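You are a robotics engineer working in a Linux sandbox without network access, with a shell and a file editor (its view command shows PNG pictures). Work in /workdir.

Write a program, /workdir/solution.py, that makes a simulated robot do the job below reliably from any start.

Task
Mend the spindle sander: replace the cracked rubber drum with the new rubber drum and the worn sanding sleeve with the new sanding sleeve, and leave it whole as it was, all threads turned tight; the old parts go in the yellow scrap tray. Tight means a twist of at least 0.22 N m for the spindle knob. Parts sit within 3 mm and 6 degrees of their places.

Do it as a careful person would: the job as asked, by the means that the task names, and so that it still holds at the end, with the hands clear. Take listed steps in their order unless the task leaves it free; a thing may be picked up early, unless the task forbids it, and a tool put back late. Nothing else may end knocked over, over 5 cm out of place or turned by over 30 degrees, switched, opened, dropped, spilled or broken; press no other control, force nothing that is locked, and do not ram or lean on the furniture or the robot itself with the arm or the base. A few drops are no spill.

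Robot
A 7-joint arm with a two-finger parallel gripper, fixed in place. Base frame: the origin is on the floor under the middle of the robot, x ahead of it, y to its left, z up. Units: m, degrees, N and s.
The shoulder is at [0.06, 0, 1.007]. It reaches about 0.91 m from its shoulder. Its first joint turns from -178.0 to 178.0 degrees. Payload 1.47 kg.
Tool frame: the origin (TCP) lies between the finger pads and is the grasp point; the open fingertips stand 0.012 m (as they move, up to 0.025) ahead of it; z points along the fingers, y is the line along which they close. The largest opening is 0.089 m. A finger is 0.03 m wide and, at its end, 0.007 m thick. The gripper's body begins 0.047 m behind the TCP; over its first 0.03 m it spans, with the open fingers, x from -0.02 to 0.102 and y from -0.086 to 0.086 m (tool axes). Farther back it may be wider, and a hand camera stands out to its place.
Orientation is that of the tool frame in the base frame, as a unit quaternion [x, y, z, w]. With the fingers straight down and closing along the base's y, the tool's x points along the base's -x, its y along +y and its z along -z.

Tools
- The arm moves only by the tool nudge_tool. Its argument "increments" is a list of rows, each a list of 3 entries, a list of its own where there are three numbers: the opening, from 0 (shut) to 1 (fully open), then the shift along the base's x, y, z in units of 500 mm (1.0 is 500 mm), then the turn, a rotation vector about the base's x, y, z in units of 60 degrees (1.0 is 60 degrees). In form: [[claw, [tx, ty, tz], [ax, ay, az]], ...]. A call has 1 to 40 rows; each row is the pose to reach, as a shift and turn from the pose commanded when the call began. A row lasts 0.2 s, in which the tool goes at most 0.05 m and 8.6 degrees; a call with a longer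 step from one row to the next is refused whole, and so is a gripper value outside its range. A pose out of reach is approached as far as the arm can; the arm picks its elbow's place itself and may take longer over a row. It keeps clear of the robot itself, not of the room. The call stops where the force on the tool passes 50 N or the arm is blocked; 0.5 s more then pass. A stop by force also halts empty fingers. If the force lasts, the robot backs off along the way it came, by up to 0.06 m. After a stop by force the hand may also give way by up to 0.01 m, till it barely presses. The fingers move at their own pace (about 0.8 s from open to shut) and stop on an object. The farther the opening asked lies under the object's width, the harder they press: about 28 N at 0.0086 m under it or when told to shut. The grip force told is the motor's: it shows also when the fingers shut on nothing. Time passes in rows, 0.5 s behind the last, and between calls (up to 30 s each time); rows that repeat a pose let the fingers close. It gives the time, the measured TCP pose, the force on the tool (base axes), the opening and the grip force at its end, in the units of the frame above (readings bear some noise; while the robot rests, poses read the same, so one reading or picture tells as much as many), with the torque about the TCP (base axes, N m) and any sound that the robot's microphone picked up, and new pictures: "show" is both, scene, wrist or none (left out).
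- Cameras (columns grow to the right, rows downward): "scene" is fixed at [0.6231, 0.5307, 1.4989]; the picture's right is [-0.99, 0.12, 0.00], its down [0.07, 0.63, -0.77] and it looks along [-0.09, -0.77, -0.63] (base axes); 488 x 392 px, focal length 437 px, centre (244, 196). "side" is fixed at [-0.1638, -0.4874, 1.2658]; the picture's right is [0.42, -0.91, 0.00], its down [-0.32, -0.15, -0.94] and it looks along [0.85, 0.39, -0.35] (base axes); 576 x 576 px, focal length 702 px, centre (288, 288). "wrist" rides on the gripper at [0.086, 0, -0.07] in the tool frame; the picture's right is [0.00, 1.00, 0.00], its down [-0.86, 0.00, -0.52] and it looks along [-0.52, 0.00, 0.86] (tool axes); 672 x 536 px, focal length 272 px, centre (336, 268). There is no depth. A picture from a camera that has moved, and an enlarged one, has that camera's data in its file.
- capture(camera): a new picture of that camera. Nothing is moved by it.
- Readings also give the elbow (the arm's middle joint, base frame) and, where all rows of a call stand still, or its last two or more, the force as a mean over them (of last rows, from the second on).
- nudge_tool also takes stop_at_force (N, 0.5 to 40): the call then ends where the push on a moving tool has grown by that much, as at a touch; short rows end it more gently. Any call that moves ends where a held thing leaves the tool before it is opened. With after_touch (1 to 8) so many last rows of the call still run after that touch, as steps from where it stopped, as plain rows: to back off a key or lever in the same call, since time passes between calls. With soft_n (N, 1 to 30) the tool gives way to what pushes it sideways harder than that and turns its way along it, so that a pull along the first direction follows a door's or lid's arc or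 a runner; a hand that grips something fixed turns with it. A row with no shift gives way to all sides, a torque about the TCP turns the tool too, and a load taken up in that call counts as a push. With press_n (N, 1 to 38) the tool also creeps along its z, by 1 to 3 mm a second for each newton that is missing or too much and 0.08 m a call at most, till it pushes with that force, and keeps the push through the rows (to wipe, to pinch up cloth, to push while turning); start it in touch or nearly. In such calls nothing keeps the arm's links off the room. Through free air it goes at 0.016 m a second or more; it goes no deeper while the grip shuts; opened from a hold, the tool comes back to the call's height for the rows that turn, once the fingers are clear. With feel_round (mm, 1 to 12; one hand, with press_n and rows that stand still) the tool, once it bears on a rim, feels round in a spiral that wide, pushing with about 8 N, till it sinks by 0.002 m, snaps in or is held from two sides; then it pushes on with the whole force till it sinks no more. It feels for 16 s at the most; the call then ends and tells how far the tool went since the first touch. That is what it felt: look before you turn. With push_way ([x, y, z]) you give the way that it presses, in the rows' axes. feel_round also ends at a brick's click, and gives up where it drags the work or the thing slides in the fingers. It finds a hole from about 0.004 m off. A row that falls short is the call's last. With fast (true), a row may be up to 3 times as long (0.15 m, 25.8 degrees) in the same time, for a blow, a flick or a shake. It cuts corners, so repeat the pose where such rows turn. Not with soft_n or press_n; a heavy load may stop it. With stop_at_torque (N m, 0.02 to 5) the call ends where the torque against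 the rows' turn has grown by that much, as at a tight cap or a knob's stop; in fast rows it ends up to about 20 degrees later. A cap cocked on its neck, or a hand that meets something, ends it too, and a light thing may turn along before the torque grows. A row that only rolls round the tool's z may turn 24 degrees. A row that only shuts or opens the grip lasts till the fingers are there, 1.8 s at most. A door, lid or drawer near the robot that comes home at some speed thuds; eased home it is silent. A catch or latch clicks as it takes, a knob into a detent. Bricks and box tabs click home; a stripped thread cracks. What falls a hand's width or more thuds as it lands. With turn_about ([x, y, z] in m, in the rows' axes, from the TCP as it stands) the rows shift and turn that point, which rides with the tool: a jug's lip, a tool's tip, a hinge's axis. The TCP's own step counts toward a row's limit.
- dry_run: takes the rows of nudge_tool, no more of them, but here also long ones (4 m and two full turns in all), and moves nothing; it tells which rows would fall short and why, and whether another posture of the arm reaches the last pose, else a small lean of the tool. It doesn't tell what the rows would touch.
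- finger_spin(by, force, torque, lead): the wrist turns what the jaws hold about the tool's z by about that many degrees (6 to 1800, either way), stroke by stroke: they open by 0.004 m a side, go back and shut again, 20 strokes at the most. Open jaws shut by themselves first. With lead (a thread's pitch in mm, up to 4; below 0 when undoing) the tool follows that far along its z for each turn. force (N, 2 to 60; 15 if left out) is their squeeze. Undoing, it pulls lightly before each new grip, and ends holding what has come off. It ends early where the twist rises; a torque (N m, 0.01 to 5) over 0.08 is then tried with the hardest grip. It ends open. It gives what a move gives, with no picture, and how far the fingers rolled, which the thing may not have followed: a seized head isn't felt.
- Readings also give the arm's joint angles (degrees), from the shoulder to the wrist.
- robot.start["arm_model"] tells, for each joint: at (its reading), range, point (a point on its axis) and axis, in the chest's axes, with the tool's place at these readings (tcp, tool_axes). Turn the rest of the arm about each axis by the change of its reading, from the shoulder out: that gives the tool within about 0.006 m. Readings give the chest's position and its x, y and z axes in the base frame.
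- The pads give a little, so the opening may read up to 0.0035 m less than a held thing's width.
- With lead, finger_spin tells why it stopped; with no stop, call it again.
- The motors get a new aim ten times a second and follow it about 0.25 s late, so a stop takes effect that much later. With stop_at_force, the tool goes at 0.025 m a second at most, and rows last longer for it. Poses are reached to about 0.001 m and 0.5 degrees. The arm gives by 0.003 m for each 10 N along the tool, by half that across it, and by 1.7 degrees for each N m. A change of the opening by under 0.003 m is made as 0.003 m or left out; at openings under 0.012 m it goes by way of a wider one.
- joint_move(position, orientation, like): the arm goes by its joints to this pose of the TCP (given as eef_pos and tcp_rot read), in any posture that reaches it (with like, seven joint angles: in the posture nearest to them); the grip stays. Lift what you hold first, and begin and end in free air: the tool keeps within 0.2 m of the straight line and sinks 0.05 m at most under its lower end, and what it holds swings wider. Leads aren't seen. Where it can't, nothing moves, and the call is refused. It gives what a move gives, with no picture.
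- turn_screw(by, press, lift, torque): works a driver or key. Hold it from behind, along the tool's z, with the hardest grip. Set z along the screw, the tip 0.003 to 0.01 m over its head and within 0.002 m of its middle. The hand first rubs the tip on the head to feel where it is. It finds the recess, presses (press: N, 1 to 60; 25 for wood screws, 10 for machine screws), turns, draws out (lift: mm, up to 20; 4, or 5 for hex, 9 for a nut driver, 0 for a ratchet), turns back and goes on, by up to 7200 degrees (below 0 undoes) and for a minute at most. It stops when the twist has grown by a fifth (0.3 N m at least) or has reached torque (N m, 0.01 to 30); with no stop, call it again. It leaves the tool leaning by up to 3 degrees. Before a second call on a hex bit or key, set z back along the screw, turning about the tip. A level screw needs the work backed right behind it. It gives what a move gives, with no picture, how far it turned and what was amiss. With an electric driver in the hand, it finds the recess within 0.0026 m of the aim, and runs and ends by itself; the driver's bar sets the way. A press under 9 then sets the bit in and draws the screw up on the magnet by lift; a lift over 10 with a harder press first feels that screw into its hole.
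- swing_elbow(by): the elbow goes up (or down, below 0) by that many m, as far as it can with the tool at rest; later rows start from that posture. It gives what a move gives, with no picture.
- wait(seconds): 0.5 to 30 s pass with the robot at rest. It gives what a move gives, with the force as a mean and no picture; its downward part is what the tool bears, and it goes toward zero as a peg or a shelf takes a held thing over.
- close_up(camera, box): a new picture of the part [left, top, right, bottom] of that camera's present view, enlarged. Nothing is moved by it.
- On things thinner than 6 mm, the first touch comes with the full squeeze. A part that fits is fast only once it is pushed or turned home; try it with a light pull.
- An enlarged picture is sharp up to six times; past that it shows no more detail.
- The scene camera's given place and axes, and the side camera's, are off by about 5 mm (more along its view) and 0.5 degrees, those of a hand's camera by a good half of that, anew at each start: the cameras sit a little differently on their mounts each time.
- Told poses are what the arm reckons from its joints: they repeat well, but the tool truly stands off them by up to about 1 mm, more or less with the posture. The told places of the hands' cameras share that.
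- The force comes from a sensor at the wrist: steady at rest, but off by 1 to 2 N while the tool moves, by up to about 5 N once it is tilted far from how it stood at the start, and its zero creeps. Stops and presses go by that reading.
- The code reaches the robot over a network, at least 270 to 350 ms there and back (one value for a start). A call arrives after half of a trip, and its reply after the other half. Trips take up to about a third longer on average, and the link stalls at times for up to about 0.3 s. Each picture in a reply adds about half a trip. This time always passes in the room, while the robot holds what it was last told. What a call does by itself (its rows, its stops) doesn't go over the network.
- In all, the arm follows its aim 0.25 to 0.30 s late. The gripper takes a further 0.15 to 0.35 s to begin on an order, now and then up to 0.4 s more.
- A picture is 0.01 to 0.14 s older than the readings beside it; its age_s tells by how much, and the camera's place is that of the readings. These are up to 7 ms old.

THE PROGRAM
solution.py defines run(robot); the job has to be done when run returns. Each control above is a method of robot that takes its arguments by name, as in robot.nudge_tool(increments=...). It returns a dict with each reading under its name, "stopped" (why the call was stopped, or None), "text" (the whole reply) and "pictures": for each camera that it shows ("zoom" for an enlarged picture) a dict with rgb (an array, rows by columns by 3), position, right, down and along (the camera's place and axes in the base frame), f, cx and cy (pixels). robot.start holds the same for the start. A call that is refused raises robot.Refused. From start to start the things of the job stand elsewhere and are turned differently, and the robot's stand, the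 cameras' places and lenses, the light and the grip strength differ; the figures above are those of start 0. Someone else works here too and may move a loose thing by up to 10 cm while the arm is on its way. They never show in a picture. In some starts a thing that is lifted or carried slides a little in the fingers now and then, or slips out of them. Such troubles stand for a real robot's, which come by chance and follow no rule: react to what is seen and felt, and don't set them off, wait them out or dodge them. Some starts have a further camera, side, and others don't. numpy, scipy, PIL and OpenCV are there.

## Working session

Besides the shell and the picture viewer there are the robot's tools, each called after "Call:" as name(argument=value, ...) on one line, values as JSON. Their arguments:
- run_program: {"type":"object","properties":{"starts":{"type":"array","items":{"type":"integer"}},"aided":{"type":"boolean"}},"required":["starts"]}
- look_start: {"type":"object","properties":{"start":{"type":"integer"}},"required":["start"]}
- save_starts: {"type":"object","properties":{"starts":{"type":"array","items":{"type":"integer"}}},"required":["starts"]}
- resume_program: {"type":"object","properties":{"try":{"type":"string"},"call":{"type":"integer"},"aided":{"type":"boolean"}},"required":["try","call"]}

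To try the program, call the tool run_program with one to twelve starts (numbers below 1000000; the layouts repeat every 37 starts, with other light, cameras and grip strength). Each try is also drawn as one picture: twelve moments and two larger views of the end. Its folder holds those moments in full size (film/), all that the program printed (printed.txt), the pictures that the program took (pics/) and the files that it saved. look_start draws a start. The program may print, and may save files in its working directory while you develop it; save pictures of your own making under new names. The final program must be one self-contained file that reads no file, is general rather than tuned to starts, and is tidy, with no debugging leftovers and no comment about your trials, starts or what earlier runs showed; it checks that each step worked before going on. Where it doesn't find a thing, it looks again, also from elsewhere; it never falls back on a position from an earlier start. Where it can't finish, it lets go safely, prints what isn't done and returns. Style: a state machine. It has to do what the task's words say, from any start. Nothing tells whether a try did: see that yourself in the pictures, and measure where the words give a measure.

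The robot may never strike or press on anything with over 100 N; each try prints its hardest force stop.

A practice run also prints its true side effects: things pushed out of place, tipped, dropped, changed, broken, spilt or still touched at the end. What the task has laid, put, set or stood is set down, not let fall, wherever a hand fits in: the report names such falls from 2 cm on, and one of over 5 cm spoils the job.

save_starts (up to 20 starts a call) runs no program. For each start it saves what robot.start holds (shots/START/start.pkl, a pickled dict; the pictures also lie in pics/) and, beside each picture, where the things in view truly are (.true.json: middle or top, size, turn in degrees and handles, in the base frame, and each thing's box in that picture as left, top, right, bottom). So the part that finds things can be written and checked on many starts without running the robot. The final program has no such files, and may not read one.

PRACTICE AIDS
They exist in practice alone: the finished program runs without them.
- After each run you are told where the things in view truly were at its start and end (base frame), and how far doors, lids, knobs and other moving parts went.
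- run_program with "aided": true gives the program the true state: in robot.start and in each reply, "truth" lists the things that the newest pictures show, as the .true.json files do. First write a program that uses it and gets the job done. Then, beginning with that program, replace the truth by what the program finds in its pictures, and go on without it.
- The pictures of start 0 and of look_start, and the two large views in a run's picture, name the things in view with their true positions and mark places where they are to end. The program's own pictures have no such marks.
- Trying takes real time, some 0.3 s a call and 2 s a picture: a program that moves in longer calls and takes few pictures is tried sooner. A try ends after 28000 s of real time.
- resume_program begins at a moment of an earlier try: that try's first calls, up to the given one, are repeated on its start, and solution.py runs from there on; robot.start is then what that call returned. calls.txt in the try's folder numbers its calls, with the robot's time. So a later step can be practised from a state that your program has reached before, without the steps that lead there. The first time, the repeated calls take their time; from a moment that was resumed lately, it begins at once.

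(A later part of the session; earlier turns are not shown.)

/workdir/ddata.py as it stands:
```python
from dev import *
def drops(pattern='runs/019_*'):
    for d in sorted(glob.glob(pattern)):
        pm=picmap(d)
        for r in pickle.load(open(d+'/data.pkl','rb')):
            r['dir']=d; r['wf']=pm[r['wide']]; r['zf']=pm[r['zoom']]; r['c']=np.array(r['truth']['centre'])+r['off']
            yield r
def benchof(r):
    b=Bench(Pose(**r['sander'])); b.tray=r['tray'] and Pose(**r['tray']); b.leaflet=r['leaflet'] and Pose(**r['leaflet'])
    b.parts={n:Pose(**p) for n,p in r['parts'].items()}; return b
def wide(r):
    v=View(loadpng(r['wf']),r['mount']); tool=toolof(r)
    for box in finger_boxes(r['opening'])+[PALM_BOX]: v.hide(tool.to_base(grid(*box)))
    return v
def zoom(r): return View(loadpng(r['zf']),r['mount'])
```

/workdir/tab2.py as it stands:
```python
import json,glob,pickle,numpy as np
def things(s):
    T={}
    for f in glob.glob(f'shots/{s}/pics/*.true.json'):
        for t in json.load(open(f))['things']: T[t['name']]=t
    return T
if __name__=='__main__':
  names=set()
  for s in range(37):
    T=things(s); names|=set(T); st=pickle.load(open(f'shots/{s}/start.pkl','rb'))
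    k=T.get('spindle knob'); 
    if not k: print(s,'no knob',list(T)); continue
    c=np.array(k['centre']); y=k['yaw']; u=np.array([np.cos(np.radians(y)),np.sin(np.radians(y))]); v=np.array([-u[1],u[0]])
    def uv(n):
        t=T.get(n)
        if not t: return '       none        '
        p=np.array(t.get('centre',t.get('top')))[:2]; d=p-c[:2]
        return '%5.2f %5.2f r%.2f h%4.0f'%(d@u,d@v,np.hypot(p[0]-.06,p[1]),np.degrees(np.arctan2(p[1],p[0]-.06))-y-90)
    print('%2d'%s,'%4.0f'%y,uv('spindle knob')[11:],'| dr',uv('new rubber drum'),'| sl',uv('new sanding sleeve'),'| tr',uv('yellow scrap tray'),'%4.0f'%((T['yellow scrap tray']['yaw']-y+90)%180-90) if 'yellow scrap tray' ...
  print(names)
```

```bash
cd /workdir && cat devwrap.py build.sh lg.sh mkresume.py; ls runs | tail -30
```

```text
# ======================= development wrapper =======================
import pickle as _pk, time as _tm, traceback as _tb, builtins as _bi
_LOG = open('log.txt', 'w')
def _log(*a): _bi.print(*a, file=_LOG, flush=True)
def print(*a):
    _log('PRINT', *a); _bi.print(*a)
class _G: off = np.zeros(3); state = ''; n = 0; truth = {}; k = 0; rep = None; t = 0
class _Proxy:
    def __init__(s, r): s._r = r; s.start = r.start; s.Refused = r.Refused; _truth(r.start)
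    def __getattr__(s, name):
        f = getattr(s._r, name)
        def call(**kw):
            _G.n += 1
            if name == 'nudge_tool' and _G.rep: kw = _inject(kw)
            r = f(**kw); _truth(r)
            if 'eef_pos' in r:
                _G.t = r['time_s']
                inc = kw.get('increments'); o = {k: v for k, v in kw.items() if k not in ('increments', 'like', 'orientation', 'position')}
                tl = Tool(np.array(r['eef_pos']), Rot.from_quat(r['tcp_rot']))
                ex = [l for l in r['text'].split('\n') if not l.startswith(('time_s', 'eef_pos', 'tcp_rot', 'contact_force', 'ft_torque', 'opening', 'grip_force', 'joint angles', 'elbow', 'chest', 'mean force', 'stopped', 'truth', 'joints allow')) and l.strip()]
                _log(f"#{_G.n} {r['time_s']:.1f} {name[:6]} {len(inc) if inc else ''} {o or ''} p{r['eef_pos']} h{tl.heading:.0f} l{angle_between(tl.axes[2], -UP):.1f} F{r['contact_force']} Tz{r['ft_torque'][2]} op{r['opening']} g{r['grip_force']} j{[round(j) for j in r['joint angles']]}", ('STOP ' + r['stopped'][:150]) if r['stopped'] else '', ex or '')
            else:
                for p in (r.get('pictures') or {}).values(): p['call'] = _G.n
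                _log(f'#{_G.n} {name}', r['text'][:160].replace('\n', ' ') if name == 'dry_run' else '')
            return r
        return call
_DROP = dict(chance=0.0, most=0, left=None, rng=None, done=0, only=None)
def _inject(kw):
    arm, D = _G.rep.arm, _DROP
    if not arm.holding: D['left'] = None; return kw
    if D['rng'] is None: D['rng'] = np.random.default_rng(int(np.asarray(arm.start_view.rgb, np.int64).sum() + abs(arm.pose.position[0]) * 1e4))
    if D['left'] is None:
        tall = _G.rep.shape.height > 0.03
        go = D['rng'].random() < D['chance'] and D['done'] < D['most'] and (not D['only'] or _G.rep.name in D['only'])
        D['left'] = D['rng'].uniform(0.05, 0.33 if tall else 0.17) if go else np.inf
    rows, at = kw['increments'], np.zeros(3)
    for i, row in enumerate(rows):
        p = 0.5 * np.array(row[1]); D['left'] -= np.linalg.norm(p - at); at = p
        if D['left'] < 0:
            D['left'] = np.inf; D['done'] += 1; w = min(1.0, (_G.rep.shape.span(_G.rep.held) + 0.02) / FULL_OPENING)
            new = rows[:i] + [[w] + r[1:] for r in rows[i:i + 4]]
            new += [new[-1]] * (i + 4 - len(new))
            _log('   INJECT drop', _G.rep.name, 'row', i); _G.injected = True
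            return dict(kw, increments=new)
    return kw
_grips = Arm.grips
Arm.grips = lambda s: _grips(s) and not (s.holding and s.reply['opening'] > _G.rep.shape.span(_G.rep.held) + 0.008)
def _truth(r):
    for t in r.get('truth') or []:
        o = _G.truth.get(t['name']); _G.truth[t['name']] = t
        if o and (t['name'] in SHAPES or t['name'] in ('scrap tray', 'sander leaflet')) and 'centre' in t and _G.rep and (t['name'] != _G.rep.name or not _G.rep.arm.holding and _G.state in ('pick', 'search')) and (np.linalg.norm(np.subtract(o['centre'], t['centre'])) > 0.0025):
            _log('   MOVED', t['name'], o['centre'], '->', t['centre'], t.get('tilt'))
_vi = View.__init__
def _vinit(s, picture, mount=np.zeros(6)):
    _vi(s, picture, mount); s.call = picture.get('call', 0)
View.__init__ = _vinit
_match = match
def match(views, shape, guess, freedoms, allowed=None, keep=3):
    import sys
    t = _tm.process_time(); m = _match(views, shape, guess, freedoms, allowed, keep); t = _tm.process_time() - t
    who = sys._getframe(1).f_code.co_name
    name = next((n for n in SHAPES if SHAPES[n] is getattr(shape, 'shape', shape)), 'scrap tray' if shape is TRAY else 'sander leaflet' if shape is LEAFLET else 'plate' if shape is PLATE else 'insert')
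    if m.pose is None: return m
    _G.k += 1
    tr = _G.truth.get(name); o = ''
    if tr and 'centre' in tr: o = f"err{((m.pose.centre - tr['centre']) * 1000).round(1)} truetilt {tr.get('tilt')}"
    if who == 'measure_held' and tr:
        a = _G.rep.arm.pose; o += f" TRUEHELD{(a.axes @ (np.array(tr['centre']) + _G.off - a.position) * 1000).round(1)} held{(_G.rep.held.centre * 1000).round(1)} meas{(a.relate(m.pose).centre * 1000).round(1)}"
    _log(f"   M{_G.k} v{[v.call for v in views]} {who} {name} s{m.score:.2f} c{views[0].colour_score(shape, m.pose.stacked())[0]:.2f} at{m.pose.centre.round(4)} d{((m.pose.centre - guess.centre) * 1000).round(1)} tilt{m.pose.tilt:.1f} dt{angle_between(m.pose.axis, guess.axis):.1f} spin{m.pose.spin:.0f} {o} {t:.1f}s")
    v = views[0]; im = (255 * (v.rgb / 255.) ** 0.6).astype(np.uint8).copy(); im[v.free == 0] //= 2
    for pts, vis in shape.outline(m.pose.stacked(), v.eye):
        for (x, y), k in zip(v.project(pts)[0], vis[0]):
            if k and abs(x) < 3000 and abs(y) < 3000: cv2.circle(im, (int(x * 16), int(y * 16)), 18, (0, 255, 0), -1, cv2.LINE_AA, 4)
    cv2.putText(im, f'M{_G.k} #{v.call} {who} {m.score:.2f}', (5, 525), 0, 0.7, (255, 255, 0), 2)
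    if who not in ('insert_rim', 'unchanged_score') and (m.score > 0.2 or who.startswith('measure')): cv2.imwrite(f'm{_G.k:03d}.jpg', im[..., ::-1], [1, 80])
    _REC.append(dict(k=_G.k, who=who, name=name, calls=[v.call for v in views], guess=vars(guess), pose=vars(m.pose), score=m.score, truth=tr,
                     mount=_G.rep.arm.mount, tool=(_G.rep.arm.pose.position, _G.rep.arm.pose.turn.as_quat()), opening=_G.rep.arm.reply['opening']))
    return m
_REC = []
_sightings = sightings
def sightings(view, bench, name, near, reach, tilts):
    t = _tm.process_time(); f = _sightings(view, bench, name, near, reach, tilts); t = _tm.process_time() - t
    tr = _G.truth.get(name)
    _log(f"   SIGHT v{view.call} {name}", [(round(m.score, 2), m.pose.centre.round(3).tolist(), round(m.pose.tilt)) for m in f[:4]], 'true', tr and (tr.get('centre'), tr.get('tilt')), f'{t:.1f}s')
    return f
def _timed(name):
    f = getattr(Planner, name); depth = [0]
    def g(self, *a, **k):
        t = _tm.process_time(); _G.depth = getattr(_G, 'depth', 0) + 1
        try: c = f(self, *a, **k)
        finally: _G.depth -= 1
        if not _G.depth: _log(f"   PLAN {name} cost{c.cost:.2f}", c and f"at{c.pose.centre.round(3)} tilt{c.pose.tilt:.0f} roll{self.arm.roll(c.tool):.0f} lean{angle_between(c.tool.axes[2], -UP) * np.sign(c.tool.axes[0][2] + 1e-6):.0f}", f'{_tm.process_time() - t:.1f}s')
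        return c
    setattr(Planner, name, g)
_timed('grip'); _timed('set_down')
_cal = calibrate
def calibrate(views, centre):
    m, c = _cal(views, centre); k = _G.truth.get('spindle knob')
    _log('   CAL', (m[:3] * 1000).round(2), np.degrees(m[3:]).round(2), c.round(5), ((c - at_height(k['centre'], 0.824)) * 1000).round(2) if k else '')
    if k: _G.off = c - at_height(k['centre'], 0.824)
    return m, c
def _trace(name):
    f = getattr(Repair, name)
    def g(self):
        _G.state = name
        _log(f'== {name.upper()} {self.name} t={_G.t} next call {_G.n + 1}')
        _pk.dump(dict(state=name, insert=self.insert, bench=None if self.bench is None else {k: (vars(v) if isinstance(v, Pose) else {a: vars(b) for a, b in v.items()} if isinstance(v, dict) else v) for k, v in vars(self.bench).items()},
                      left=len(self.steps), held=self.held and vars(self.held), seen=self.seen and vars(self.seen), holding=self.arm.holding, opening=self.arm.opening, mount=self.arm.mount, last_seen=self.last_seen, false_leads=self.false_leads, inspected=self.inspected, steps=[(n, g.name) for n, g in self.steps], off=_G.off,
                      start_pose=(self.arm.start_pose.position, self.arm.start_pose.turn.as_quat())),
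                 open(f'state_{_G.n:04d}_{name}.pkl', 'wb'))
        return f(self)
    setattr(Repair, name, g)
for _s in State:
    if _s is not State.END: _trace(_s.name.lower())
_RESUME = None
def _restore(robot):
    import base64, zlib
    st = _pk.loads(zlib.decompress(base64.b64decode(_RESUME))); pr = _Proxy(robot)
    w = dict(st['wrist'], rgb=np.zeros((536, 672, 3), np.uint8))
    pr.start = {**robot.start, **st['start'], 'pictures': {'wrist': w}}
    if 'eef_pos' not in pr.start: pr.start.update({k: v for k, v in robot.wait(seconds=0.5).items() if k != 'pictures'})
    rep = Repair(pr); arm = rep.arm
    if 'start_pose' in st: arm.start_pose = Tool(st['start_pose'][0], Rot.from_quat(st['start_pose'][1]))
    else:
        v = arm.start_view; R = v.told_axes @ np.column_stack([[0, 1, 0], [-0.857, 0, -0.515], [-0.515, 0, 0.857]]).T
        arm.start_pose = Tool(v.told_eye - R @ np.array([0.086, 0, -0.07]), Rot.from_matrix(R))
    b = st['bench']; rep.insert = st['insert']; rep.bench = Bench(Pose(**b['sander']))
    rep.bench.leaflet = b['leaflet'] and Pose(**b['leaflet']); rep.bench.tray = b['tray'] and Pose(**b['tray'])
    rep.bench.parts = {k: Pose(**v) for k, v in b['parts'].items()}
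    rep.planner = Planner(arm, rep.bench); rep.steps = [(n, Goal[g]) for n, g in st['steps']]
    rep.held = st['held'] and Pose(**st['held']); rep.seen = st.get('seen') and Pose(**st['seen'])
    arm.holding, arm.opening, arm.mount = st['holding'], st['opening'], st['mount']
    rep.last_seen, rep.false_leads, rep.inspected = st['last_seen'], st['false_leads'], st['inspected']; _G.off = st.get('off', np.zeros(3)); _G.n = st['call']
    return rep, State[st['state'].upper()]
def _main(rep, state):
    rep.run(state)
def run(robot):
    t = _tm.process_time()
    try:
        _G.rep, state = _restore(robot) if _RESUME else (Repair(_Proxy(robot)), State.LOCATE)
        _main(_G.rep, state)
    except Exception:
        print(_tb.format_exc()[-1500:])
    _log('END', _G.t, 'cpu', _tm.process_time() - t); _pk.dump(_REC, open('rec.pkl', 'wb'))
#!/bin/bash
cd /workdir; cat src/*.py > solution.py
[ "$1" = dev ] && cat devwrap.py >> solution.py
python3 -c "import ast;ast.parse(open('solution.py').read())"; wc -l solution.py
#!/bin/bash
# lg.sh dir from to : compact log between two patterns
grep -v "find_part\|insert_rim\|find_tray" $1/log.txt | awk "/$2/,/$3/" | sed 's/ j\[[^]]*\]//; s/truetilt/tt/; s/stopped in row/row/; s/the force on the tool changed by as much as was asked.*/touch/; s/ [0-9.]*s$//' | cut -c1-${4:-210}
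# mkresume.py RUN_DIR CALL [extra.py] : dev build that continues from a state snapshot
import sys,glob,pickle,base64,subprocess,re,zlib,numpy as np
d,call=sys.argv[1],int(sys.argv[2])
subprocess.run(['./build.sh','dev'])
fs=sorted((int(re.search(r'state_(\d+)',f).group(1)),__import__('os').path.getmtime(f),f) for f in glob.glob(d+'/state_*.pkl'))
f=[x for x in fs if x[0]<=call][-1][2]; print(f)
st=pickle.load(open(f,'rb'))
import json
sp=pickle.load(open(f"shots/{int(d.split('start')[-1])%37}/start.pkl",'rb'))
w=json.load(open(d+'/pics/000_wrist.json')); 
st['wrist']={k:w[k] for k in ('position','right','down','along','f','cx','cy')}
st['start']={k:sp[k] for k in ('arm_model','chest position')}
st['call']=call
blob=base64.b64encode(zlib.compress(pickle.dumps(st))).decode()
open('solution.py','a').write(f'\n_RESUME = {blob!r}\n'+(open(sys.argv[3]).read() if len(sys.argv)>3 else ''))
021_start6
021_start7
022_start104
022_start105
022_start106
022_start107
022_start108
022_start109
022_start110
022_start111
023_start112
023_start113
023_start114
023_start115
023_start116
023_start117
023_start118
023_start119
023_start120
023_start121
023_start122
023_start123
024_start124
024_start125
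024_start126
024_start127
024_start128
024_start129
024_start130
024_start131
```

```bash
cd /workdir && grep -n "INJECT\|PRINT\|^==\|MOVED" runs/024_start131/log.txt | cut -c1-170 | head -80
```

```text
1:== LOCATE spindle knob t=0 next call 1
5:== SURVEY spindle knob t=0 next call 1
50:== PICK spindle knob t=31.9 next call 22
57:== UNSCREW spindle knob t=49.4 next call 27
64:== LIFT spindle knob t=246.8 next call 32
69:== PLACE spindle knob t=249.1 next call 34
84:== VERIFY spindle knob t=267.6 next call 43
90:PRINT The spindle knob is set aside.
91:== PICK spindle spacer t=269.1 next call 46
104:== LIFT spindle spacer t=285.2 next call 56
109:== PLACE spindle spacer t=288.6 next call 58
111:   INJECT drop spindle spacer row 0
113:PRINT PLACE, spindle spacer: it slipped out of the fingers
114:== RECOVER spindle spacer t=291.3 next call 59
117:== SEARCH spindle spacer t=293.4 next call 61
130:== PICK spindle spacer t=298.9 next call 67
147:== LIFT spindle spacer t=316.5 next call 79
152:== PLACE spindle spacer t=319.7 next call 81
160:   INJECT drop spindle spacer row 0
162:PRINT PLACE, spindle spacer: it slipped out of the fingers
163:== RECOVER spindle spacer t=325.1 next call 85
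166:== SEARCH spindle spacer t=327.3 next call 87
175:== PICK spindle spacer t=330.0 next call 90
177:   MOVED spindle spacer [0.508, -0.372, 0.832] -> [0.537, -0.344, 0.832] 0
179:   MOVED spindle spacer [0.537, -0.344, 0.832] -> [0.554, -0.328, 0.832] 0
182:PRINT PICK, spindle spacer: it is not where it was thought to be
183:== RECOVER spindle spacer t=335.4 next call 93
186:== SEARCH spindle spacer t=338.6 next call 95
195:== PICK spindle spacer t=341.5 next call 98
214:== LIFT spindle spacer t=364.4 next call 111
219:== PLACE spindle spacer t=367.4 next call 113
230:== VERIFY spindle spacer t=379.6 next call 119
235:PRINT The spindle spacer is set aside.
236:== PICK top flange t=381.1 next call 122
249:== LIFT top flange t=398.4 next call 132
254:== PLACE top flange t=402.2 next call 134
265:== VERIFY top flange t=415.2 next call 140
270:PRINT The top flange is set aside.
271:== PICK worn sanding sleeve t=416.9 next call 143
286:== LIFT worn sanding sleeve t=435.8 next call 155
292:== PLACE worn sanding sleeve t=443.0 next call 158
294:   INJECT drop worn sanding sleeve row 8
296:PRINT PLACE, worn sanding sleeve: it slipped out of the fingers
297:== RECOVER worn sanding sleeve t=447.4 next call 159
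300:== SEARCH worn sanding sleeve t=450.1 next call 161
314:== PICK worn sanding sleeve t=452.6 next call 164
335:== LIFT worn sanding sleeve t=482.8 next call 179
340:== PLACE worn sanding sleeve t=486.1 next call 181
352:   INJECT drop worn sanding sleeve row 0
354:PRINT PLACE, worn sanding sleeve: it slipped out of the fingers
355:== RECOVER worn sanding sleeve t=502.5 next call 188
358:== SEARCH worn sanding sleeve t=505.2 next call 190
368:== PICK worn sanding sleeve t=508.9 next call 193
406:PRINT PICK, worn sanding sleeve: the fingers met something
407:== RECOVER worn sanding sleeve t=559.5 next call 214
410:== SEARCH worn sanding sleeve t=562.5 next call 216
420:== PICK worn sanding sleeve t=566.0 next call 219
457:   MOVED scrap tray [0.747, -0.165, 0.755] -> [0.75, -0.17, 0.755] 0
461:== LIFT worn sanding sleeve t=622.9 next call 244
462:   MOVED scrap tray [0.75, -0.17, 0.755] -> [0.749, -0.169, 0.829] 0
467:== PLACE worn sanding sleeve t=628.0 next call 246
469:   MOVED scrap tray [0.749, -0.169, 0.829] -> [0.686, -0.154, 0.829] 1
476:PRINT The worn sanding sleeve has slid in the fingers.
478:   MOVED spindle knob [0.6, -0.284, 0.835] -> [0.597, -0.304, 0.835] 0
479:   MOVED scrap tray [0.686, -0.154, 0.829] -> [0.565, -0.207, 0.839] 2
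487:   MOVED scrap tray [0.565, -0.207, 0.839] -> [0.534, -0.217, 0.837] 2
495:   MOVED scrap tray [0.534, -0.217, 0.837] -> [0.373, -0.292, 0.834] 0
503:   MOVED scrap tray [0.373, -0.292, 0.834] -> [0.234, -0.326, 0.834] 1
511:   MOVED scrap tray [0.234, -0.326, 0.834] -> [0.141, -0.187, 0.835] 1
522:   MOVED scrap tray [0.141, -0.187, 0.835] -> [0.141, -0.186, 0.795] 1
524:   MOVED scrap tray [0.141, -0.186, 0.795] -> [0.141, -0.186, 0.756] 0
527:PRINT PLACE, worn sanding sleeve: it does not come to rest where it should
528:== RECOVER worn sanding sleeve t=677.7 next call 271
529:== LIFT worn sanding sleeve t=677.7 next call 271
530:   MOVED scrap tray [0.141, -0.186, 0.754] -> [0.141, -0.186, 0.835] 1
535:PRINT The worn sanding sleeve has slid in the fingers.
536:== PLACE worn sanding sleeve t=681.9 next call 273
538:   MOVED scrap tray [0.141, -0.186, 0.835] -> [0.055, -0.111, 0.832] 8
540:PRINT PLACE, worn sanding sleeve: it slipped out of the fingers
541:== RECOVER worn sanding sleeve t=686.0 next call 274
```

```bash
cd /workdir && cat t_plan2.py t_knob90.py; cat ed.py
```

```text
from t_plan import *
from ddata import benchof
from multiprocessing import Pool
D=pickle.load(open('v/drop.pkl','rb')); best={}
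for r,o in D:
    k=(r['name'],r['dir'])
    if o[2] and np.linalg.norm(o[2]['centre']-r['c'])<0.008 and (k not in best or o[3]>best[k][1][3]): best[k]=(r,o)
def one(k):
    r,o=best[k]; n=r['name']; s=int(r['dir'].split('start')[1]); p=Pose(**o[2])
    if p.tilt<5: return ''
    rep=setup(s); b=benchof(r); rep.bench=b; rep.planner=Planner(rep.arm,b); b.parts[n]=p
    rep.steps=[next(x for x in STEPS if x[0]==n)]; e=p.centre-b.sander.centre
    out=f"{n[:10]} {s} t{p.tilt:.0f} ({e@level(b.sander.spin):.2f},{e@level(b.sander.spin+90):.2f},{e[2]:.2f}) ax{wrap(heading_of(p.axis)-rep.arm.azimuth(p.centre)):.0f} d{level_gap(p.centre,rep.arm.shoulder):.2f} {'TRAY' if b.in_tray(p) else ''}"; t0=time.time()
    try:
        for i in range(6):
            if rep.steps: out+=step(rep,True).replace(n[:8],'')
    except Setback as e: out+=f' FAIL {e}'
    return out+(' UNDONE' if rep.steps else '')+'\n'
if __name__=='__main__':
    with Pool(2) as P:
        for o in P.imap(one,[k for k in sorted(best) if len(sys.argv)<2 or sys.argv[1] in k[0]]): print(o,end='',flush=True)
from ddata import *
import sys
def state(d,call):
    fs=sorted((int(re.search(r'state_(\d+)',f).group(1)),f) for f in glob.glob(d+'/state_*.pkl'))
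    return pickle.load(open([x for x in fs if x[0]<=call][-1][1],'rb'))
def bench_of(st):
    b=st['bench']; B=Bench(Pose(**b['sander'])); B.leaflet=b['leaflet'] and Pose(**b['leaflet']); B.tray=b['tray'] and Pose(**b['tray']); B.parts={k:Pose(**v) for k,v in b['parts'].items()}; return B
if __name__=='__main__':
  ims=[]
  for d,calls,c in (('runs/022_start107',(52,59,64,70,77),[0.559,-0.369,0.759]),('runs/022_start108',(110,116,123),[0.245,0.466,0.759])):
    pm=picmap(d); c=np.array(c)
    for k in calls:
        st=state(d,k); b=bench_of(st); b.parts.pop(KNOB,None); v=View(loadpng(pm[k]),st['mount']); e=c-b.sander.centre
        S=sightings(v,b,KNOB,c,0.2,[0.0,90.0])
        print(d[-3:],k,f'u{e@level(b.sander.spin):.3f} v{e@level(b.sander.spin+90):.3f} hidden{b.hidden_share(v.eye,KNOB,Pose(c,EAST)):.2f}',[(round(m.score,2),int(1000*level_gap(m.pose.centre,c)),round(m.pose.tilt)) for m in S[:5]])
        x,y=v.project(c).astype(int); im=cv2.copyMakeBorder(v.rgb,400,400,400,400,0)[y+340:y+460,x+340:x+460]
        ims.append(cv2.resize((255*(im/255.)**.6).astype(np.uint8),(240,240))[...,::-1] if im.shape==(120,120,3) else np.zeros((240,240,3),np.uint8))
  cv2.imwrite('v/a.jpg',np.vstack([np.hstack(ims[:4]),np.hstack(ims[4:])]))
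def sub(f,a,b):
    f='/workdir/src/'+f+'.py'; s=open(f).read(); assert s.count(a)==1,(f,a,s.count(a)); open(f,'w').write(s.replace(a,b))
def between(f,a,b,new):
    f='/workdir/src/'+f+'.py'; s=open(f).read(); assert s.count(a)==1,(f,a,s.count(a)); i=s.index(a); j=s.index(b,i) if b else len(s); open(f,'w').write(s[:i]+new+s[j:])
```

```bash
cd /workdir && sed -n 340,470p runs/024_start131/log.txt | grep -v "find_part\|insert_rim" | sed 's/ j\[[^]]*\]//; s/truetilt/tt/; s/stopped in row/row/; s/the force on the tool changed by as much as was asked.*/touch/; s/ [0-9.]*s$//' | cut -c1-200
```

```text
== PLACE worn sanding sleeve t=486.1 next call 181
   PLAN set_down cost0.34 at[ 0.736 -0.136  0.762] tilt90 roll60 lean0
#181 491.7 nudge_ 18  p[0.7361, -0.1369, 0.8475] h-72 l0.1 F[0.1, 0.1, 0.1] Tz-0.01 op0.058 g15.9  
#182 capture 
   M80 v[182] find_tray scrap tray s0.82 c1.00 at[ 0.7457 -0.1649  0.7702] d[-0.6  3.3  0. ] tilt0.0 dt0.0 spin18 err[-1.3  0.1 15.2] tt 0
#183 close_up 
   M81 v[183] measure_held worn sanding sleeve s0.66 c0.99 at[ 0.7347 -0.1363  0.8349] d[-0.8 -0.2  0.2] tilt89.9 dt0.0 spin18 err[-0.3 -1.3 -0.1] tt 90 TRUEHELD[-1.2  0.7 12.3] held[-1.   0.3 12.8] m
   M82 v[183] unchanged_score worn sanding sleeve s0.48 c0.90 at[ 0.735  -0.1356  0.8344] d[-0.5  0.4 -0.3] tilt89.9 dt0.0 spin18 err[ 0.  -0.6 -0.6] tt 90
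   PLAN set_down cost0.33 at[ 0.735 -0.133  0.762] tilt90 roll60 lean0
#184 494.9 nudge_ 1  p[0.7355, -0.1329, 0.848] h-71 l0.1 F[-0.2, 0.4, -0.2] Tz-0.01 op0.058 g16.6  
#185 495.9 nudge_ 1  p[0.7353, -0.1332, 0.8475] h-71 l0.1 F[0.0, 0.1, -0.2] Tz-0.01 op0.058 g16.4  
#186 500.8 nudge_ 20 {'stop_at_force': 3.0} p[0.7355, -0.1337, 0.8083] h-71 l0.2 F[-0.1, 0.5, 0.1] Tz-0.01 op0.058 g16.4  
   INJECT drop worn sanding sleeve row 0
#187 502.5 nudge_ 4 {'stop_at_force': 3.0} p[0.7354, -0.1338, 0.7998] h-71 l0.2 F[-0.2, 0.5, -0.1] Tz-0.01 op0.0785 g0.1  
PRINT PLACE, worn sanding sleeve: it slipped out of the fingers
== RECOVER worn sanding sleeve t=502.5 next call 188
#188 503.6 nudge_ 1  p[0.7354, -0.1339, 0.8001] h-71 l0.2 F[-0.1, 0.3, 0.2] Tz0.0 op0.0785 g0.0  
#189 505.2 nudge_ 4  p[0.7358, -0.1339, 0.8495] h-71 l0.0 F[-0.3, 0.1, -0.1] Tz-0.01 op0.0785 g0.1  
== SEARCH worn sanding sleeve t=505.2 next call 190
#190 508.9 nudge_ 14  p[0.7078, -0.0893, 1.0241] h-101 l0.1 F[-0.2, -0.1, -0.2] Tz0.0 op0.0785 g0.2  
#191 capture 
   M83 v[191] find_tray scrap tray s0.58 c0.85 at[ 0.7455 -0.165   0.7702] d[-0.3 -0.1  0. ] tilt0.0 dt0.0 spin18 err[-1.5  0.  15.2] tt 0
   SIGHT v191 worn sanding sleeve [(0.53, [0.728, -0.117, 0.758], 90), (0.33, [0.746, -0.11, 0.758], 90), (0.25, [0.827, -0.153, 0.758], 90), (0.24, [0.736, -0.117, 0.77], 0)] true ([0.728, -0.117, 0.
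#192 close_up 
   M84 v[192] measure_resting worn sanding sleeve s0.10 c0.66 at[ 0.7346 -0.1182  0.7737] d[7.8 0.6 0. ] tilt0.0 dt0.0 spin0 err[ 6.6 -1.2 12.7] tt 90
   M85 v[192] measure_resting worn sanding sleeve s0.57 c0.99 at[ 0.7277 -0.1174  0.762 ] d[-0.4 -0.8  0. ] tilt90.0 dt18.8 spin19 err[-0.3 -0.4  1. ] tt 90
   M86 v[192] measure_resting worn sanding sleeve s0.41 c0.95 at[ 0.7278 -0.1174  0.7619] d[  0.8   1.  -10. ] tilt79.5 dt20.7 spin17 err[-0.2 -0.4  0.9] tt 90
   M87 v[192] measure_resting worn sanding sleeve s0.24 c0.90 at[ 0.7233 -0.1203  0.7781] d[-3.1 -0.9  0.4] tilt49.1 dt12.7 spin15 err[-4.7 -3.3 17.1] tt 90
== PICK worn sanding sleeve t=508.9 next call 193
   PLAN grip cost0.54 at[ 0.728 -0.117  0.762] tilt90 roll61 lean0
#193 520.9 nudge_ 12  p[0.7274, -0.1171, 0.8415] h-71 l0.2 F[0.0, 0.5, -0.1] Tz-0.01 op0.0785 g0.0  
#194 capture 
   M88 v[194] find_tray scrap tray s0.71 c0.76 at[ 0.7467 -0.1674  0.7702] d[ 1.2 -2.4  0. ] tilt0.0 dt0.0 spin18 err[-0.3 -2.4 15.2] tt 0
#195 close_up 
   M89 v[195] measure_resting worn sanding sleeve s0.61 c0.96 at[ 0.728  -0.1178  0.762 ] d[ 0.2 -0.3  0. ] tilt90.0 dt0.1 spin19 err[-0.  -0.8  1. ] tt 90
   PLAN grip cost0.52 at[ 0.728 -0.118  0.762] tilt90 roll-29 lean0
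#196 527.7 nudge_ 15  p[0.7279, -0.118, 0.8421] h19 l0.3 F[0.0, 0.4, -0.2] Tz-0.01 op0.0536 g0.1  
#197 capture 
   M90 v[197] find_tray scrap tray s0.61 c0.88 at[ 0.7474 -0.1646  0.7702] d[0.7 2.8 0. ] tilt0.0 dt0.0 spin18 err[ 0.4  0.4 15.2] tt 0
#198 close_up 
   M91 v[198] measure_resting worn sanding sleeve s0.55 c0.82 at[ 0.728  -0.1177  0.762 ] d[-0.   0.1  0. ] tilt90.0 dt0.0 spin19 err[-0.  -0.7  1. ] tt 90
   PLAN grip cost0.97 at[ 0.728 -0.118  0.762] tilt90 roll61 lean0
#199 534.0 nudge_ 14  p[0.7282, -0.1178, 0.8417] h-71 l0.1 F[-0.2, 0.3, 0.1] Tz-0.01 op0.0536 g0.1  
#200 capture 
   M92 v[200] find_tray scrap tray s0.69 c0.76 at[ 0.7466 -0.1672  0.7702] d[-0.8 -2.6  0. ] tilt0.0 dt0.0 spin18 err[-0.4 -2.2 15.2] tt 0
#201 close_up 
   M93 v[201] measure_resting worn sanding sleeve s0.59 c1.00 at[ 0.7277 -0.1176  0.762 ] d[-0.3  0.1  0. ] tilt90.0 dt0.2 spin19 err[-0.3 -0.6  1. ] tt 90
   PLAN grip cost0.52 at[ 0.728 -0.118  0.762] tilt90 roll-29 lean0
#202 540.7 nudge_ 15  p[0.7275, -0.1178, 0.8419] h19 l0.1 F[0.1, 0.3, 0.0] Tz-0.01 op0.0536 g0.0  
#203 capture 
   M94 v[203] find_tray scrap tray s0.55 c0.88 at[ 0.7476 -0.1645  0.7702] d[1.  2.6 0. ] tilt0.0 dt0.0 spin18 err[ 0.6  0.5 15.2] tt 0
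#204 close_up 
   M95 v[204] measure_resting worn sanding sleeve s0.50 c0.84 at[ 0.7281 -0.1175  0.762 ] d[0.5 0.1 0. ] tilt90.0 dt0.2 spin19 err[ 0.1 -0.5  1. ] tt 90
   PLAN grip cost0.91 at[ 0.728 -0.118  0.762] tilt90 roll-119 lean0
#205 547.0 nudge_ 14  p[0.7281, -0.1177, 0.8417] h109 l0.3 F[-0.2, 0.5, 0.3] Tz0.0 op0.0536 g0.1  
#206 capture 
   M96 v[206] find_tray scrap tray s0.51 c0.86 at[ 0.7454 -0.1646  0.7702] d[-2.2 -0.1  0. ] tilt0.0 dt0.0 spin18 err[-1.6  0.4 15.2] tt 0
#207 close_up 
   M97 v[207] measure_resting worn sanding sleeve s0.42 c0.78 at[ 0.7279 -0.117   0.762 ] d[-0.2  0.6  0. ] tilt90.0 dt0.2 spin19 err[-0.1  0.   1. ] tt 90
   PLAN grip cost0.58 at[ 0.728 -0.117  0.762] tilt90 roll-119 lean0
#208 551.2 nudge_ 1  p[0.7281, -0.1177, 0.8418] h109 l0.3 F[0.0, 0.5, 0.1] Tz-0.01 op0.0764 g0.0  
#209 552.2 nudge_ 1  p[0.7287, -0.1164, 0.8422] h109 l0.2 F[-0.3, 0.3, 0.1] Tz-0.01 op0.0764 g0.0  
#210 553.4 nudge_ 1  p[0.7275, -0.1175, 0.842] h109 l0.2 F[-0.2, 0.7, 0.3] Tz-0.01 op0.0764 g0.1  
#211 554.5 nudge_ 1  p[0.7274, -0.1174, 0.842] h109 l0.2 F[-0.1, 0.3, 0.2] Tz-0.01 op0.0764 g0.1  
#212 555.5 nudge_ 1  p[0.7279, -0.1167, 0.8417] h109 l0.2 F[0.2, 0.3, 0.0] Tz-0.01 op0.0764 g0.1  
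#213 559.5 nudge_ 14 {'stop_at_force': 6.0} p[0.7282, -0.1161, 0.779] h109 l0.2 F[-0.5, 0.7, 0.9] Tz-0.02 op0.0767 g0.6 STOP row 14: touch
PRINT PICK, worn sanding sleeve: the fingers met something
== RECOVER worn sanding sleeve t=559.5 next call 214
#214 560.6 nudge_ 1  p[0.7282, -0.1162, 0.7791] h109 l0.2 F[-0.5, 0.8, 0.7] Tz-0.03 op0.0767 g0.1  
#215 562.5 nudge_ 5  p[0.7276, -0.1162, 0.8484] h109 l0.3 F[-0.1, 0.3, -0.3] Tz-0.01 op0.0764 g0.1  
== SEARCH worn sanding sleeve t=562.5 next call 216
#216 566.0 nudge_ 13  p[0.6973, -0.1512, 1.0242] h80 l0.1 F[-0.1, 0.6, 0.0] Tz-0.01 op0.0764 g0.0  
#217 capture 
   M98 v[217] find_tray scrap tray s0.61 c0.88 at[ 0.7455 -0.1641  0.7702] d[0.1 0.6 0. ] tilt0.0 dt0.0 spin18 err[-1.5  0.9 15.2] tt 0
   SIGHT v217 worn sanding sleeve [(0.41, [0.728, -0.118, 0.758], 90), (0.39, [0.746, -0.112, 0.758], 90), (0.25, [0.71, -0.124, 0.758], 90), (0.22, [0.738, -0.113, 0.77], 0)] true ([0.728, -0.117, 0.
#218 close_up 
   M99 v[218] measure_resting worn sanding sleeve s0.09 c0.88 at[ 0.738  -0.1111  0.7737] d[10.1  5.1  0. ] tilt0.0 dt0.0 spin0 err[10.   5.9 12.7] tt 90
   M100 v[218] measure_resting worn sanding sleeve s0.57 c0.99 at[ 0.7279 -0.1172  0.762 ] d[-0.5  0.9  0. ] tilt90.0 dt18.8 spin19 err[-0.1 -0.2  1. ] tt 90
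   M101 v[218] measure_resting worn sanding sleeve s0.32 c0.90 at[ 0.7285 -0.1123  0.7822] d[ 0.5  4.2 10.3] tilt79.5 dt142.6 spin-163 err[ 0.5  4.7 21.2] tt 90
   M102 v[218] measure_resting worn sanding sleeve s0.24 c0.95 at[ 0.7416 -0.1091  0.7766] d[13.9  6.5 -1.1] tilt50.2 dt22.5 spin29 err[13.6  7.9 15.6] tt 90
== PICK worn sanding sleeve t=566.0 next call 219
   PLAN grip cost0.58 at[ 0.728 -0.117  0.762] tilt90 roll61 lean0
#219 579.1 nudge_ 20  p[0.7036, -0.1154, 1.0243] h-64 l0.2 F[-0.1, 0.4, 0.2] Tz-0.01 op0.0764 g0.0  
#220 581.8 nudge_ 8  p[0.7278, -0.1176, 0.8414] h-71 l0.1 F[-0.1, 0.4, -0.2] Tz-0.01 op0.0764 g0.0  
#221 capture 
   M103 v[221] find_tray scrap tray s0.70 c0.76 at[ 0.7467 -0.1671  0.7702] d[ 1.2 -3.   0. ] tilt0.0 dt0.0 spin18 err[-0.3 -2.1 15.2] tt 0
#222 close_up 
   M104 v[222] measure_resting worn sanding sleeve s0.60 c1.00 at[ 0.7276 -0.1176  0.762 ] d[-0.3 -0.4  0. ] tilt90.0 dt0.0 spin19 err[-0.4 -0.6  1. ] tt 90
   PLAN grip cost0.53 at[ 0.728 -0.118  0.762] tilt90 roll-29 lean0
#223 588.2 nudge_ 15  p[0.7278, -0.1176, 0.8415] h19 l0.2 F[-0.3, 0.3, 0.3] Tz-0.01 op0.0536 g0.0  
#224 capture 
   M105 v[224] find_tray scrap tray s0.58 c0.88 at[ 0.7474 -0.1645  0.7702] d[0.8 2.6 0. ] tilt0.0 dt0.0 spin18 err[ 0.4  0.5 15.2] tt 0
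#225 close_up 
   M106 v[225] measure_resting worn sanding sleeve s0.52 c0.82 at[ 0.728  -0.1177  0.762 ] d[ 0.4 -0.1  0. ] tilt90.0 dt0.0 spin19 err[ 0.  -0.7  1. ] tt 90
   PLAN grip cost0.97 at[ 0.728 -0.118  0.762] tilt90 roll61 lean0
#226 594.6 nudge_ 15  p[0.7278, -0.1177, 0.8419] h-71 l0.3 F[-0.2, 0.4, 0.1] Tz-0.01 op0.0536 g0.0  
#227 capture 
   M107 v[227] find_tray scrap tray s0.71 c0.76 at[ 0.7468 -0.1672  0.7702] d[-0.6 -2.7  0. ] tilt0.0 dt0.0 spin18 err[-0.2 -2.2 15.2] tt 0
#228 close_up 
   M108 v[228] measure_resting worn sanding sleeve s0.59 c0.99 at[ 0.7281 -0.1178  0.762 ] d[ 0.  -0.1  0. ] tilt90.0 dt0.1 spin19 err[ 0.1 -0.8  1. ] tt 90
   PLAN grip cost0.56 at[ 0.728 -0.118  0.762] tilt90 roll-29 lean0
#229 601.1 nudge_ 15  p[0.7281, -0.1181, 0.8416] h19 l0.3 F[-0.2, 0.4, 0.2] Tz-0.01 op0.0536 g0.0  
#230 capture 
   M109 v[230] find_tray scrap tray s0.57 c0.88 at[ 0.7475 -0.1643  0.7702] d[0.7 2.9 0. ] tilt0.0 dt0.0 spin18 err[ 0.5  0.7 15.2] tt 0
#231 close_up 
   M110 v[231] measure_resting worn sanding sleeve s0.53 c0.85 at[ 0.728  -0.1173  0.762 ] d[-0.   0.4  0. ] tilt90.0 dt0.1 spin19 err[ 0.  -0.3  1. ] tt 90
   PLAN grip cost0.96 at[ 0.728 -0.117  0.762] tilt90 roll-29 lean0
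#232 604.8 nudge_ 1  p[0.7281, -0.1181, 0.8416] h19 l0.3 F[-0.2, 0.2, -0.1] Tz-0.01 op0.0536 g0.0  
#233 605.8 nudge_ 1  p[0.7287, -0.117, 0.842] h19 l0.3 F[-0.1, 0.3, 0.2] Tz-0.01 op0.0536 g0.0  
#234 606.9 nudge_ 1  p[0.7286, -0.1171, 0.8415] h19 l0.3 F[-0.3, 0.3, 0.2] Tz-0.01 op0.0536 g0.2  
#235 608.0 nudge_ 1  p[0.727, -0.1178, 0.8414] h19 l0.2 F[-0.3, 0.4, 0.0] Tz-0.01 op0.0536 g0.1  
#236 609.0 nudge_ 1  p[0.7286, -0.1171, 0.8413] h19 l0.2 F[-0.3, 0.5, 0.0] Tz-0.01 op0.0536 g0.1  
#237 612.8 nudge_ 14 {'stop_at_force': 6.0} p[0.728, -0.1175, 0.7745] h19 l0.2 F[0.0, 0.5, 0.2] Tz-0.01 op0.0536 g0.1  
#238 613.9 nudge_ 1  p[0.7278, -0.1172, 0.7742] h19 l0.7 F[-0.4, 0.4, 0.5] Tz-0.01 op0.0536 g0.0  
#239 614.9 nudge_ 1  p[0.728, -0.1176, 0.7746] h19 l0.3 F[-0.4, 0.7, 0.2] Tz-0.01 op0.0536 g0.1  
#240 616.0 nudge_ 1  p[0.728, -0.1169, 0.7736] h19 l0.3 F[-0.7, 0.5, 0.2] Tz-0.01 op0.0536 g0.0  
#241 617.1 nudge_ 1  p[0.7278, -0.1174, 0.7736] h19 l0.3 F[-0.2, 0.2, 0.1] Tz-0.01 op0.0536 g0.1  
   MOVED scrap tray [0.747, -0.165, 0.755] -> [0.75, -0.17, 0.755] 0
#242 622.9 nudge_ 1  p[0.7277, -0.1173, 0.774] h19 l0.2 F[0.7, 0.5, 0.4] Tz0.01 op0.0372 g19.2  
#243 close_up 
   M111 v[243] measure_held worn sanding sleeve s0.33 c0.62 at[ 0.7277 -0.1188  0.7607] d[-0.1 -1.5 -1.3] tilt91.3 dt1.6 spin19 err[-1.3  0.2 -0.3] tt 90 TRUEHELD[ 0.3  2.9 12.8] held[ 0.  0. 12.] mea
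== LIFT worn sanding sleeve t=622.9 next call 244
   MOVED scrap tray [0.75, -0.17, 0.755] -> [0.749, -0.169, 0.829] 0
#244 628.0 nudge_ 16 {'stop_at_force': 30.0} p[0.7275, -0.1173, 0.8484] h19 l0.2 F[-0.2, 0.4, -2.2] Tz-0.02 op0.0372 g19.5  
#245 close_up 
   M112 v[245] measure_held worn sanding sleeve s0.31 c0.48 at[ 0.727  -0.119   0.8347] d[-0.5 -0.2 -0.5] tilt90.5 dt0.9 spin19 err[-1.   0.  -0.3] tt 90 TRUEHELD[-0.4  2.7 13.2] held[-0.6  1.4 13.3] 
   M113 v[245] unchanged_score worn sanding sleeve s0.25 c0.63 at[ 0.7272 -0.1188  0.8352] d[-0.2  0.   0. ] tilt91.4 dt0.0 spin19 err[-0.8  0.2  0.2] tt 90
== PLACE worn sanding sleeve t=628.0 next call 246
   PLAN set_down cost0.34 at[ 0.737 -0.132  0.762] tilt90 roll60 lean2
   MOVED scrap tray [0.749, -0.169, 0.829] -> [0.686, -0.154, 0.829] 1
#246 633.1 nudge_ 15  p[0.7383, -0.132, 0.8481] h-71 l1.2 F[-0.4, 0.5, -1.9] Tz-0.01 op0.0372 g19.6  
```

```bash
cd /workdir && ls runs/023_start112 | grep -v "^m[0-9]\|state_" ; for d in runs/*; do if [ -f $d/log.txt ] && ! grep -q INJECT $d/log.txt; then grep -H "slipped" $d/log.txt | cut -c1-140; fi; done
```

```text
calls.txt
film
film.png
log.txt
pics
printed.txt
rec.pkl
solution.py
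runs/016_start1/log.txt:PRINT PLACE, spindle spacer: it slipped out of the fingers
runs/016_start11/log.txt:PRINT LIFT, cracked rubber drum: it slipped out of the fingers
runs/020_start1/log.txt:PRINT PLACE, new sanding sleeve: it slipped out of the fingers
runs/023_start112/log.txt:PRINT PLACE, new rubber drum: it slipped out of the fingers
runs/023_start114/log.txt:PRINT LIFT, top flange: it slipped out of the fingers
```

```bash
cd /workdir && sed -n '/INJECT/,$p' runs/024_start129/log.txt | grep -v "find_part\|insert_rim\|find_tray" | sed 's/ j\[[^]]*\]//; s/truetilt/tt/; s/stopped in row/row/; s/the force on the tool changed by as much as was asked.*/touch/; s/ [0-9.]*s$//' | grep "INJECT\|PRINT\|^==\|PLAN\|MOVED" | cut -c1-160 | head -50; cat t_plan.py
```

```text
   INJECT drop spindle knob row 10
PRINT PLACE, spindle knob: it slipped out of the fingers
== RECOVER spindle knob t=256.3 next call 35
== SEARCH spindle knob t=259.2 next call 37
== PICK spindle knob t=376.5 next call 76
   PLAN grip cost0.76 at[ 0.47  -0.252  0.843] tilt90 roll-42 lean62
   PLAN grip cost0.72 at[ 0.471 -0.252  0.843] tilt90 roll-42 lean62
== LIFT spindle knob t=416.7 next call 92
== PLACE spindle knob t=420.5 next call 94
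   PLAN set_down cost0.04 at[ 0.492 -0.247  0.835] tilt0 roll-118 lean-31
   INJECT drop spindle knob row 0
PRINT PLACE, spindle knob: it slipped out of the fingers
== RECOVER spindle knob t=423.9 next call 96
== SEARCH spindle knob t=426.6 next call 98
== PICK spindle knob t=510.6 next call 123
   PLAN grip cost7.91 at[ 0.475 -0.268  0.843] tilt90 roll135 lean62
   PLAN grip costinf Choice(cost=inf, pose=None, tool=None)
PRINT PICK, spindle knob: there is no room to grip it
== RECOVER spindle knob t=522.1 next call 128
== SEARCH spindle knob t=526.5 next call 130
== PICK spindle knob t=639.0 next call 163
   PLAN grip costinf Choice(cost=inf, pose=None, tool=None)
PRINT PICK, spindle knob: there is no room to grip it
== RECOVER spindle knob t=639.0 next call 163
== SEARCH spindle knob t=647.3 next call 165
== PICK spindle knob t=741.5 next call 192
   PLAN grip costinf Choice(cost=inf, pose=None, tool=None)
PRINT PICK, spindle knob: there is no room to grip it
== RECOVER spindle knob t=741.5 next call 192
== SEARCH spindle knob t=749.3 next call 194
== PICK spindle knob t=846.3 next call 223
   PLAN grip costinf Choice(cost=inf, pose=None, tool=None)
PRINT PICK, spindle knob: there is no room to grip it
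== RECOVER spindle knob t=846.3 next call 223
== SEARCH spindle knob t=853.7 next call 225
== PICK spindle knob t=950.0 next call 255
   PLAN grip costinf Choice(cost=inf, pose=None, tool=None)
PRINT PICK, spindle knob: there is no room to grip it
== RECOVER spindle knob t=950.0 next call 255
== SEARCH spindle knob t=957.7 next call 257
== PICK spindle knob t=1068.3 next call 289
   PLAN grip costinf Choice(cost=inf, pose=None, tool=None)
PRINT PICK, spindle knob: there is no room to grip it
== RECOVER spindle knob t=1068.3 next call 289
== SEARCH spindle knob t=1076.5 next call 291
== PICK spindle knob t=1176.4 next call 320
   PLAN grip costinf Choice(cost=inf, pose=None, tool=None)
PRINT PICK, spindle knob: there is no room to grip it
== RECOVER spindle knob t=1176.4 next call 320
== SEARCH spindle knob t=1184.2 next call 322
# offline check of the planner on all layouts with a kinematic stand-in for the arm
from dev import *
from tab2 import things
import time,sys,os
class R:
    Refused=KeyError
    def dry_run(increments): return {'text':''}
def setup(s):
    T=things(s); R.start=pickle.load(open(f'shots/{s}/start.pkl','rb')); rep=Repair(R); arm=rep.arm
    k=T['spindle knob']; b=rep.bench=Bench(Pose(at_height(k['centre'],.824),spin=k['yaw'])); pl=rep.planner=Planner(arm,b)
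    b.tray=Pose(at_height(T['yellow scrap tray']['top'],.77),spin=T['yellow scrap tray']['yaw'])
    f=f'shots/{s}/leaf.pkl'
    if not os.path.exists(f):
        best=Match()
        for c in ('side','scene','wrist'):
            v=View(R.start['pictures'][c]); sd=b.sander
            m=match([v],LEAFLET,Pose(sd.offset(0,.18,.048),spin=sd.spin),[Freedom(.3,.008,shift=level(sd.spin)),Freedom(.08,.008,shift=level(sd.spin+90))]+spinning(14,2),keep=4); best=max(best,m)
        pickle.dump(vars(best.pose),open(f,'wb'))
    b.leaflet=Pose(**pickle.load(open(f,'rb')))
    for n in (NEW_DRUM,NEW_SLEEVE): b.parts[n]=b.resting(n,np.array(T[n]['centre']))
    az=arm.azimuth(b.sander.centre); arm.pose=arm.aim=Tool.facing(b.sander.offset(0,-.05,.25),az+90); arm.reply=dict(arm.reply); arm.reply['joint angles']=[0]*7
    return rep
def step(rep,always=False):
    arm,b,pl=rep.arm,rep.bench,rep.planner; o=''
    def go(t,load=None):
        w=pl.way(t,load); arm.pose=arm.aim=t
    def lean(t): return angle_between(t.axes[2],-UP)*np.sign(t.axes[0][2]+1e-6)
    n=rep.name; p=b.parts[n]; t=time.time(); c=rep.choose(pl.grip(n,p,rep.goal),'grip'); t1=time.time()-t
    rep.held=pl.holding(n,c); arm.opening=min(arm.opening,rep.shape.span(rep.held)+SPARE_OPENING); go(pl.hover(n,c)); b.parts.pop(n); arm.opening=rep.shape.span(rep.held)-rep.shape.squeeze
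    arm.pose=arm.aim=c.tool; arm.pose=arm.aim=pl.hover(n,Choice(0,rep.carried,c.tool),rep.held); over=arm.overreach(arm.pose)
    t=time.time(); d=rep.choose(pl.set_down(n,rep.held,rep.goal),'set down'); t2=time.time()-t
    go(pl.hover(n,d,rep.held),rep.shape.surface(rep.held)); tg=b.parts[n]=d.pose; arm.opening=rep.shape.span(rep.held)+SPARE_OPENING; arm.pose=arm.aim=pl.hover(n,d)
    e=tg.centre-b.sander.centre
    if always or abs(lean(c.tool))>1 or c.cost>.5 or over>0 or max(t1,t2)>1.5: o+=f' | {n[:8]} r{arm.roll(c.tool):.0f} l{lean(c.tool):.0f}{"E" if by_ends(rep.held) else ""}>l{lean(d.tool):.0f} t{tg.tilt:.0f} c{c.cost:.2f},{d.cost:.2f} {t1:.1f}s'+(f' o{over:.3f}' if over>0 else '')
    if rep.goal is Goal.ASIDE or not(b.on_spindle(tg) or b.in_tray(tg)): o+=f' ({e@level(b.sander.spin):.2f},{e@level(b.sander.spin+90):.2f})'
    if (rep.goal is Goal.ASIDE and tg.tilt<10) or b.on_spindle(tg) or b.in_tray(tg): rep.steps.pop(0)
    return o
if __name__=='__main__':
  for s in ([int(a) for a in sys.argv[1:]] or range(37)):
    rep=setup(s); o=f'{s:2d}'; t0=time.time()
    try:
      for i in range(20):
        if rep.steps: o+=step(rep)
    except Setback as e: o+=f' FAIL {rep.name} {e}'
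    print(o,f'{time.time()-t0:.1f}s',flush=True)
```

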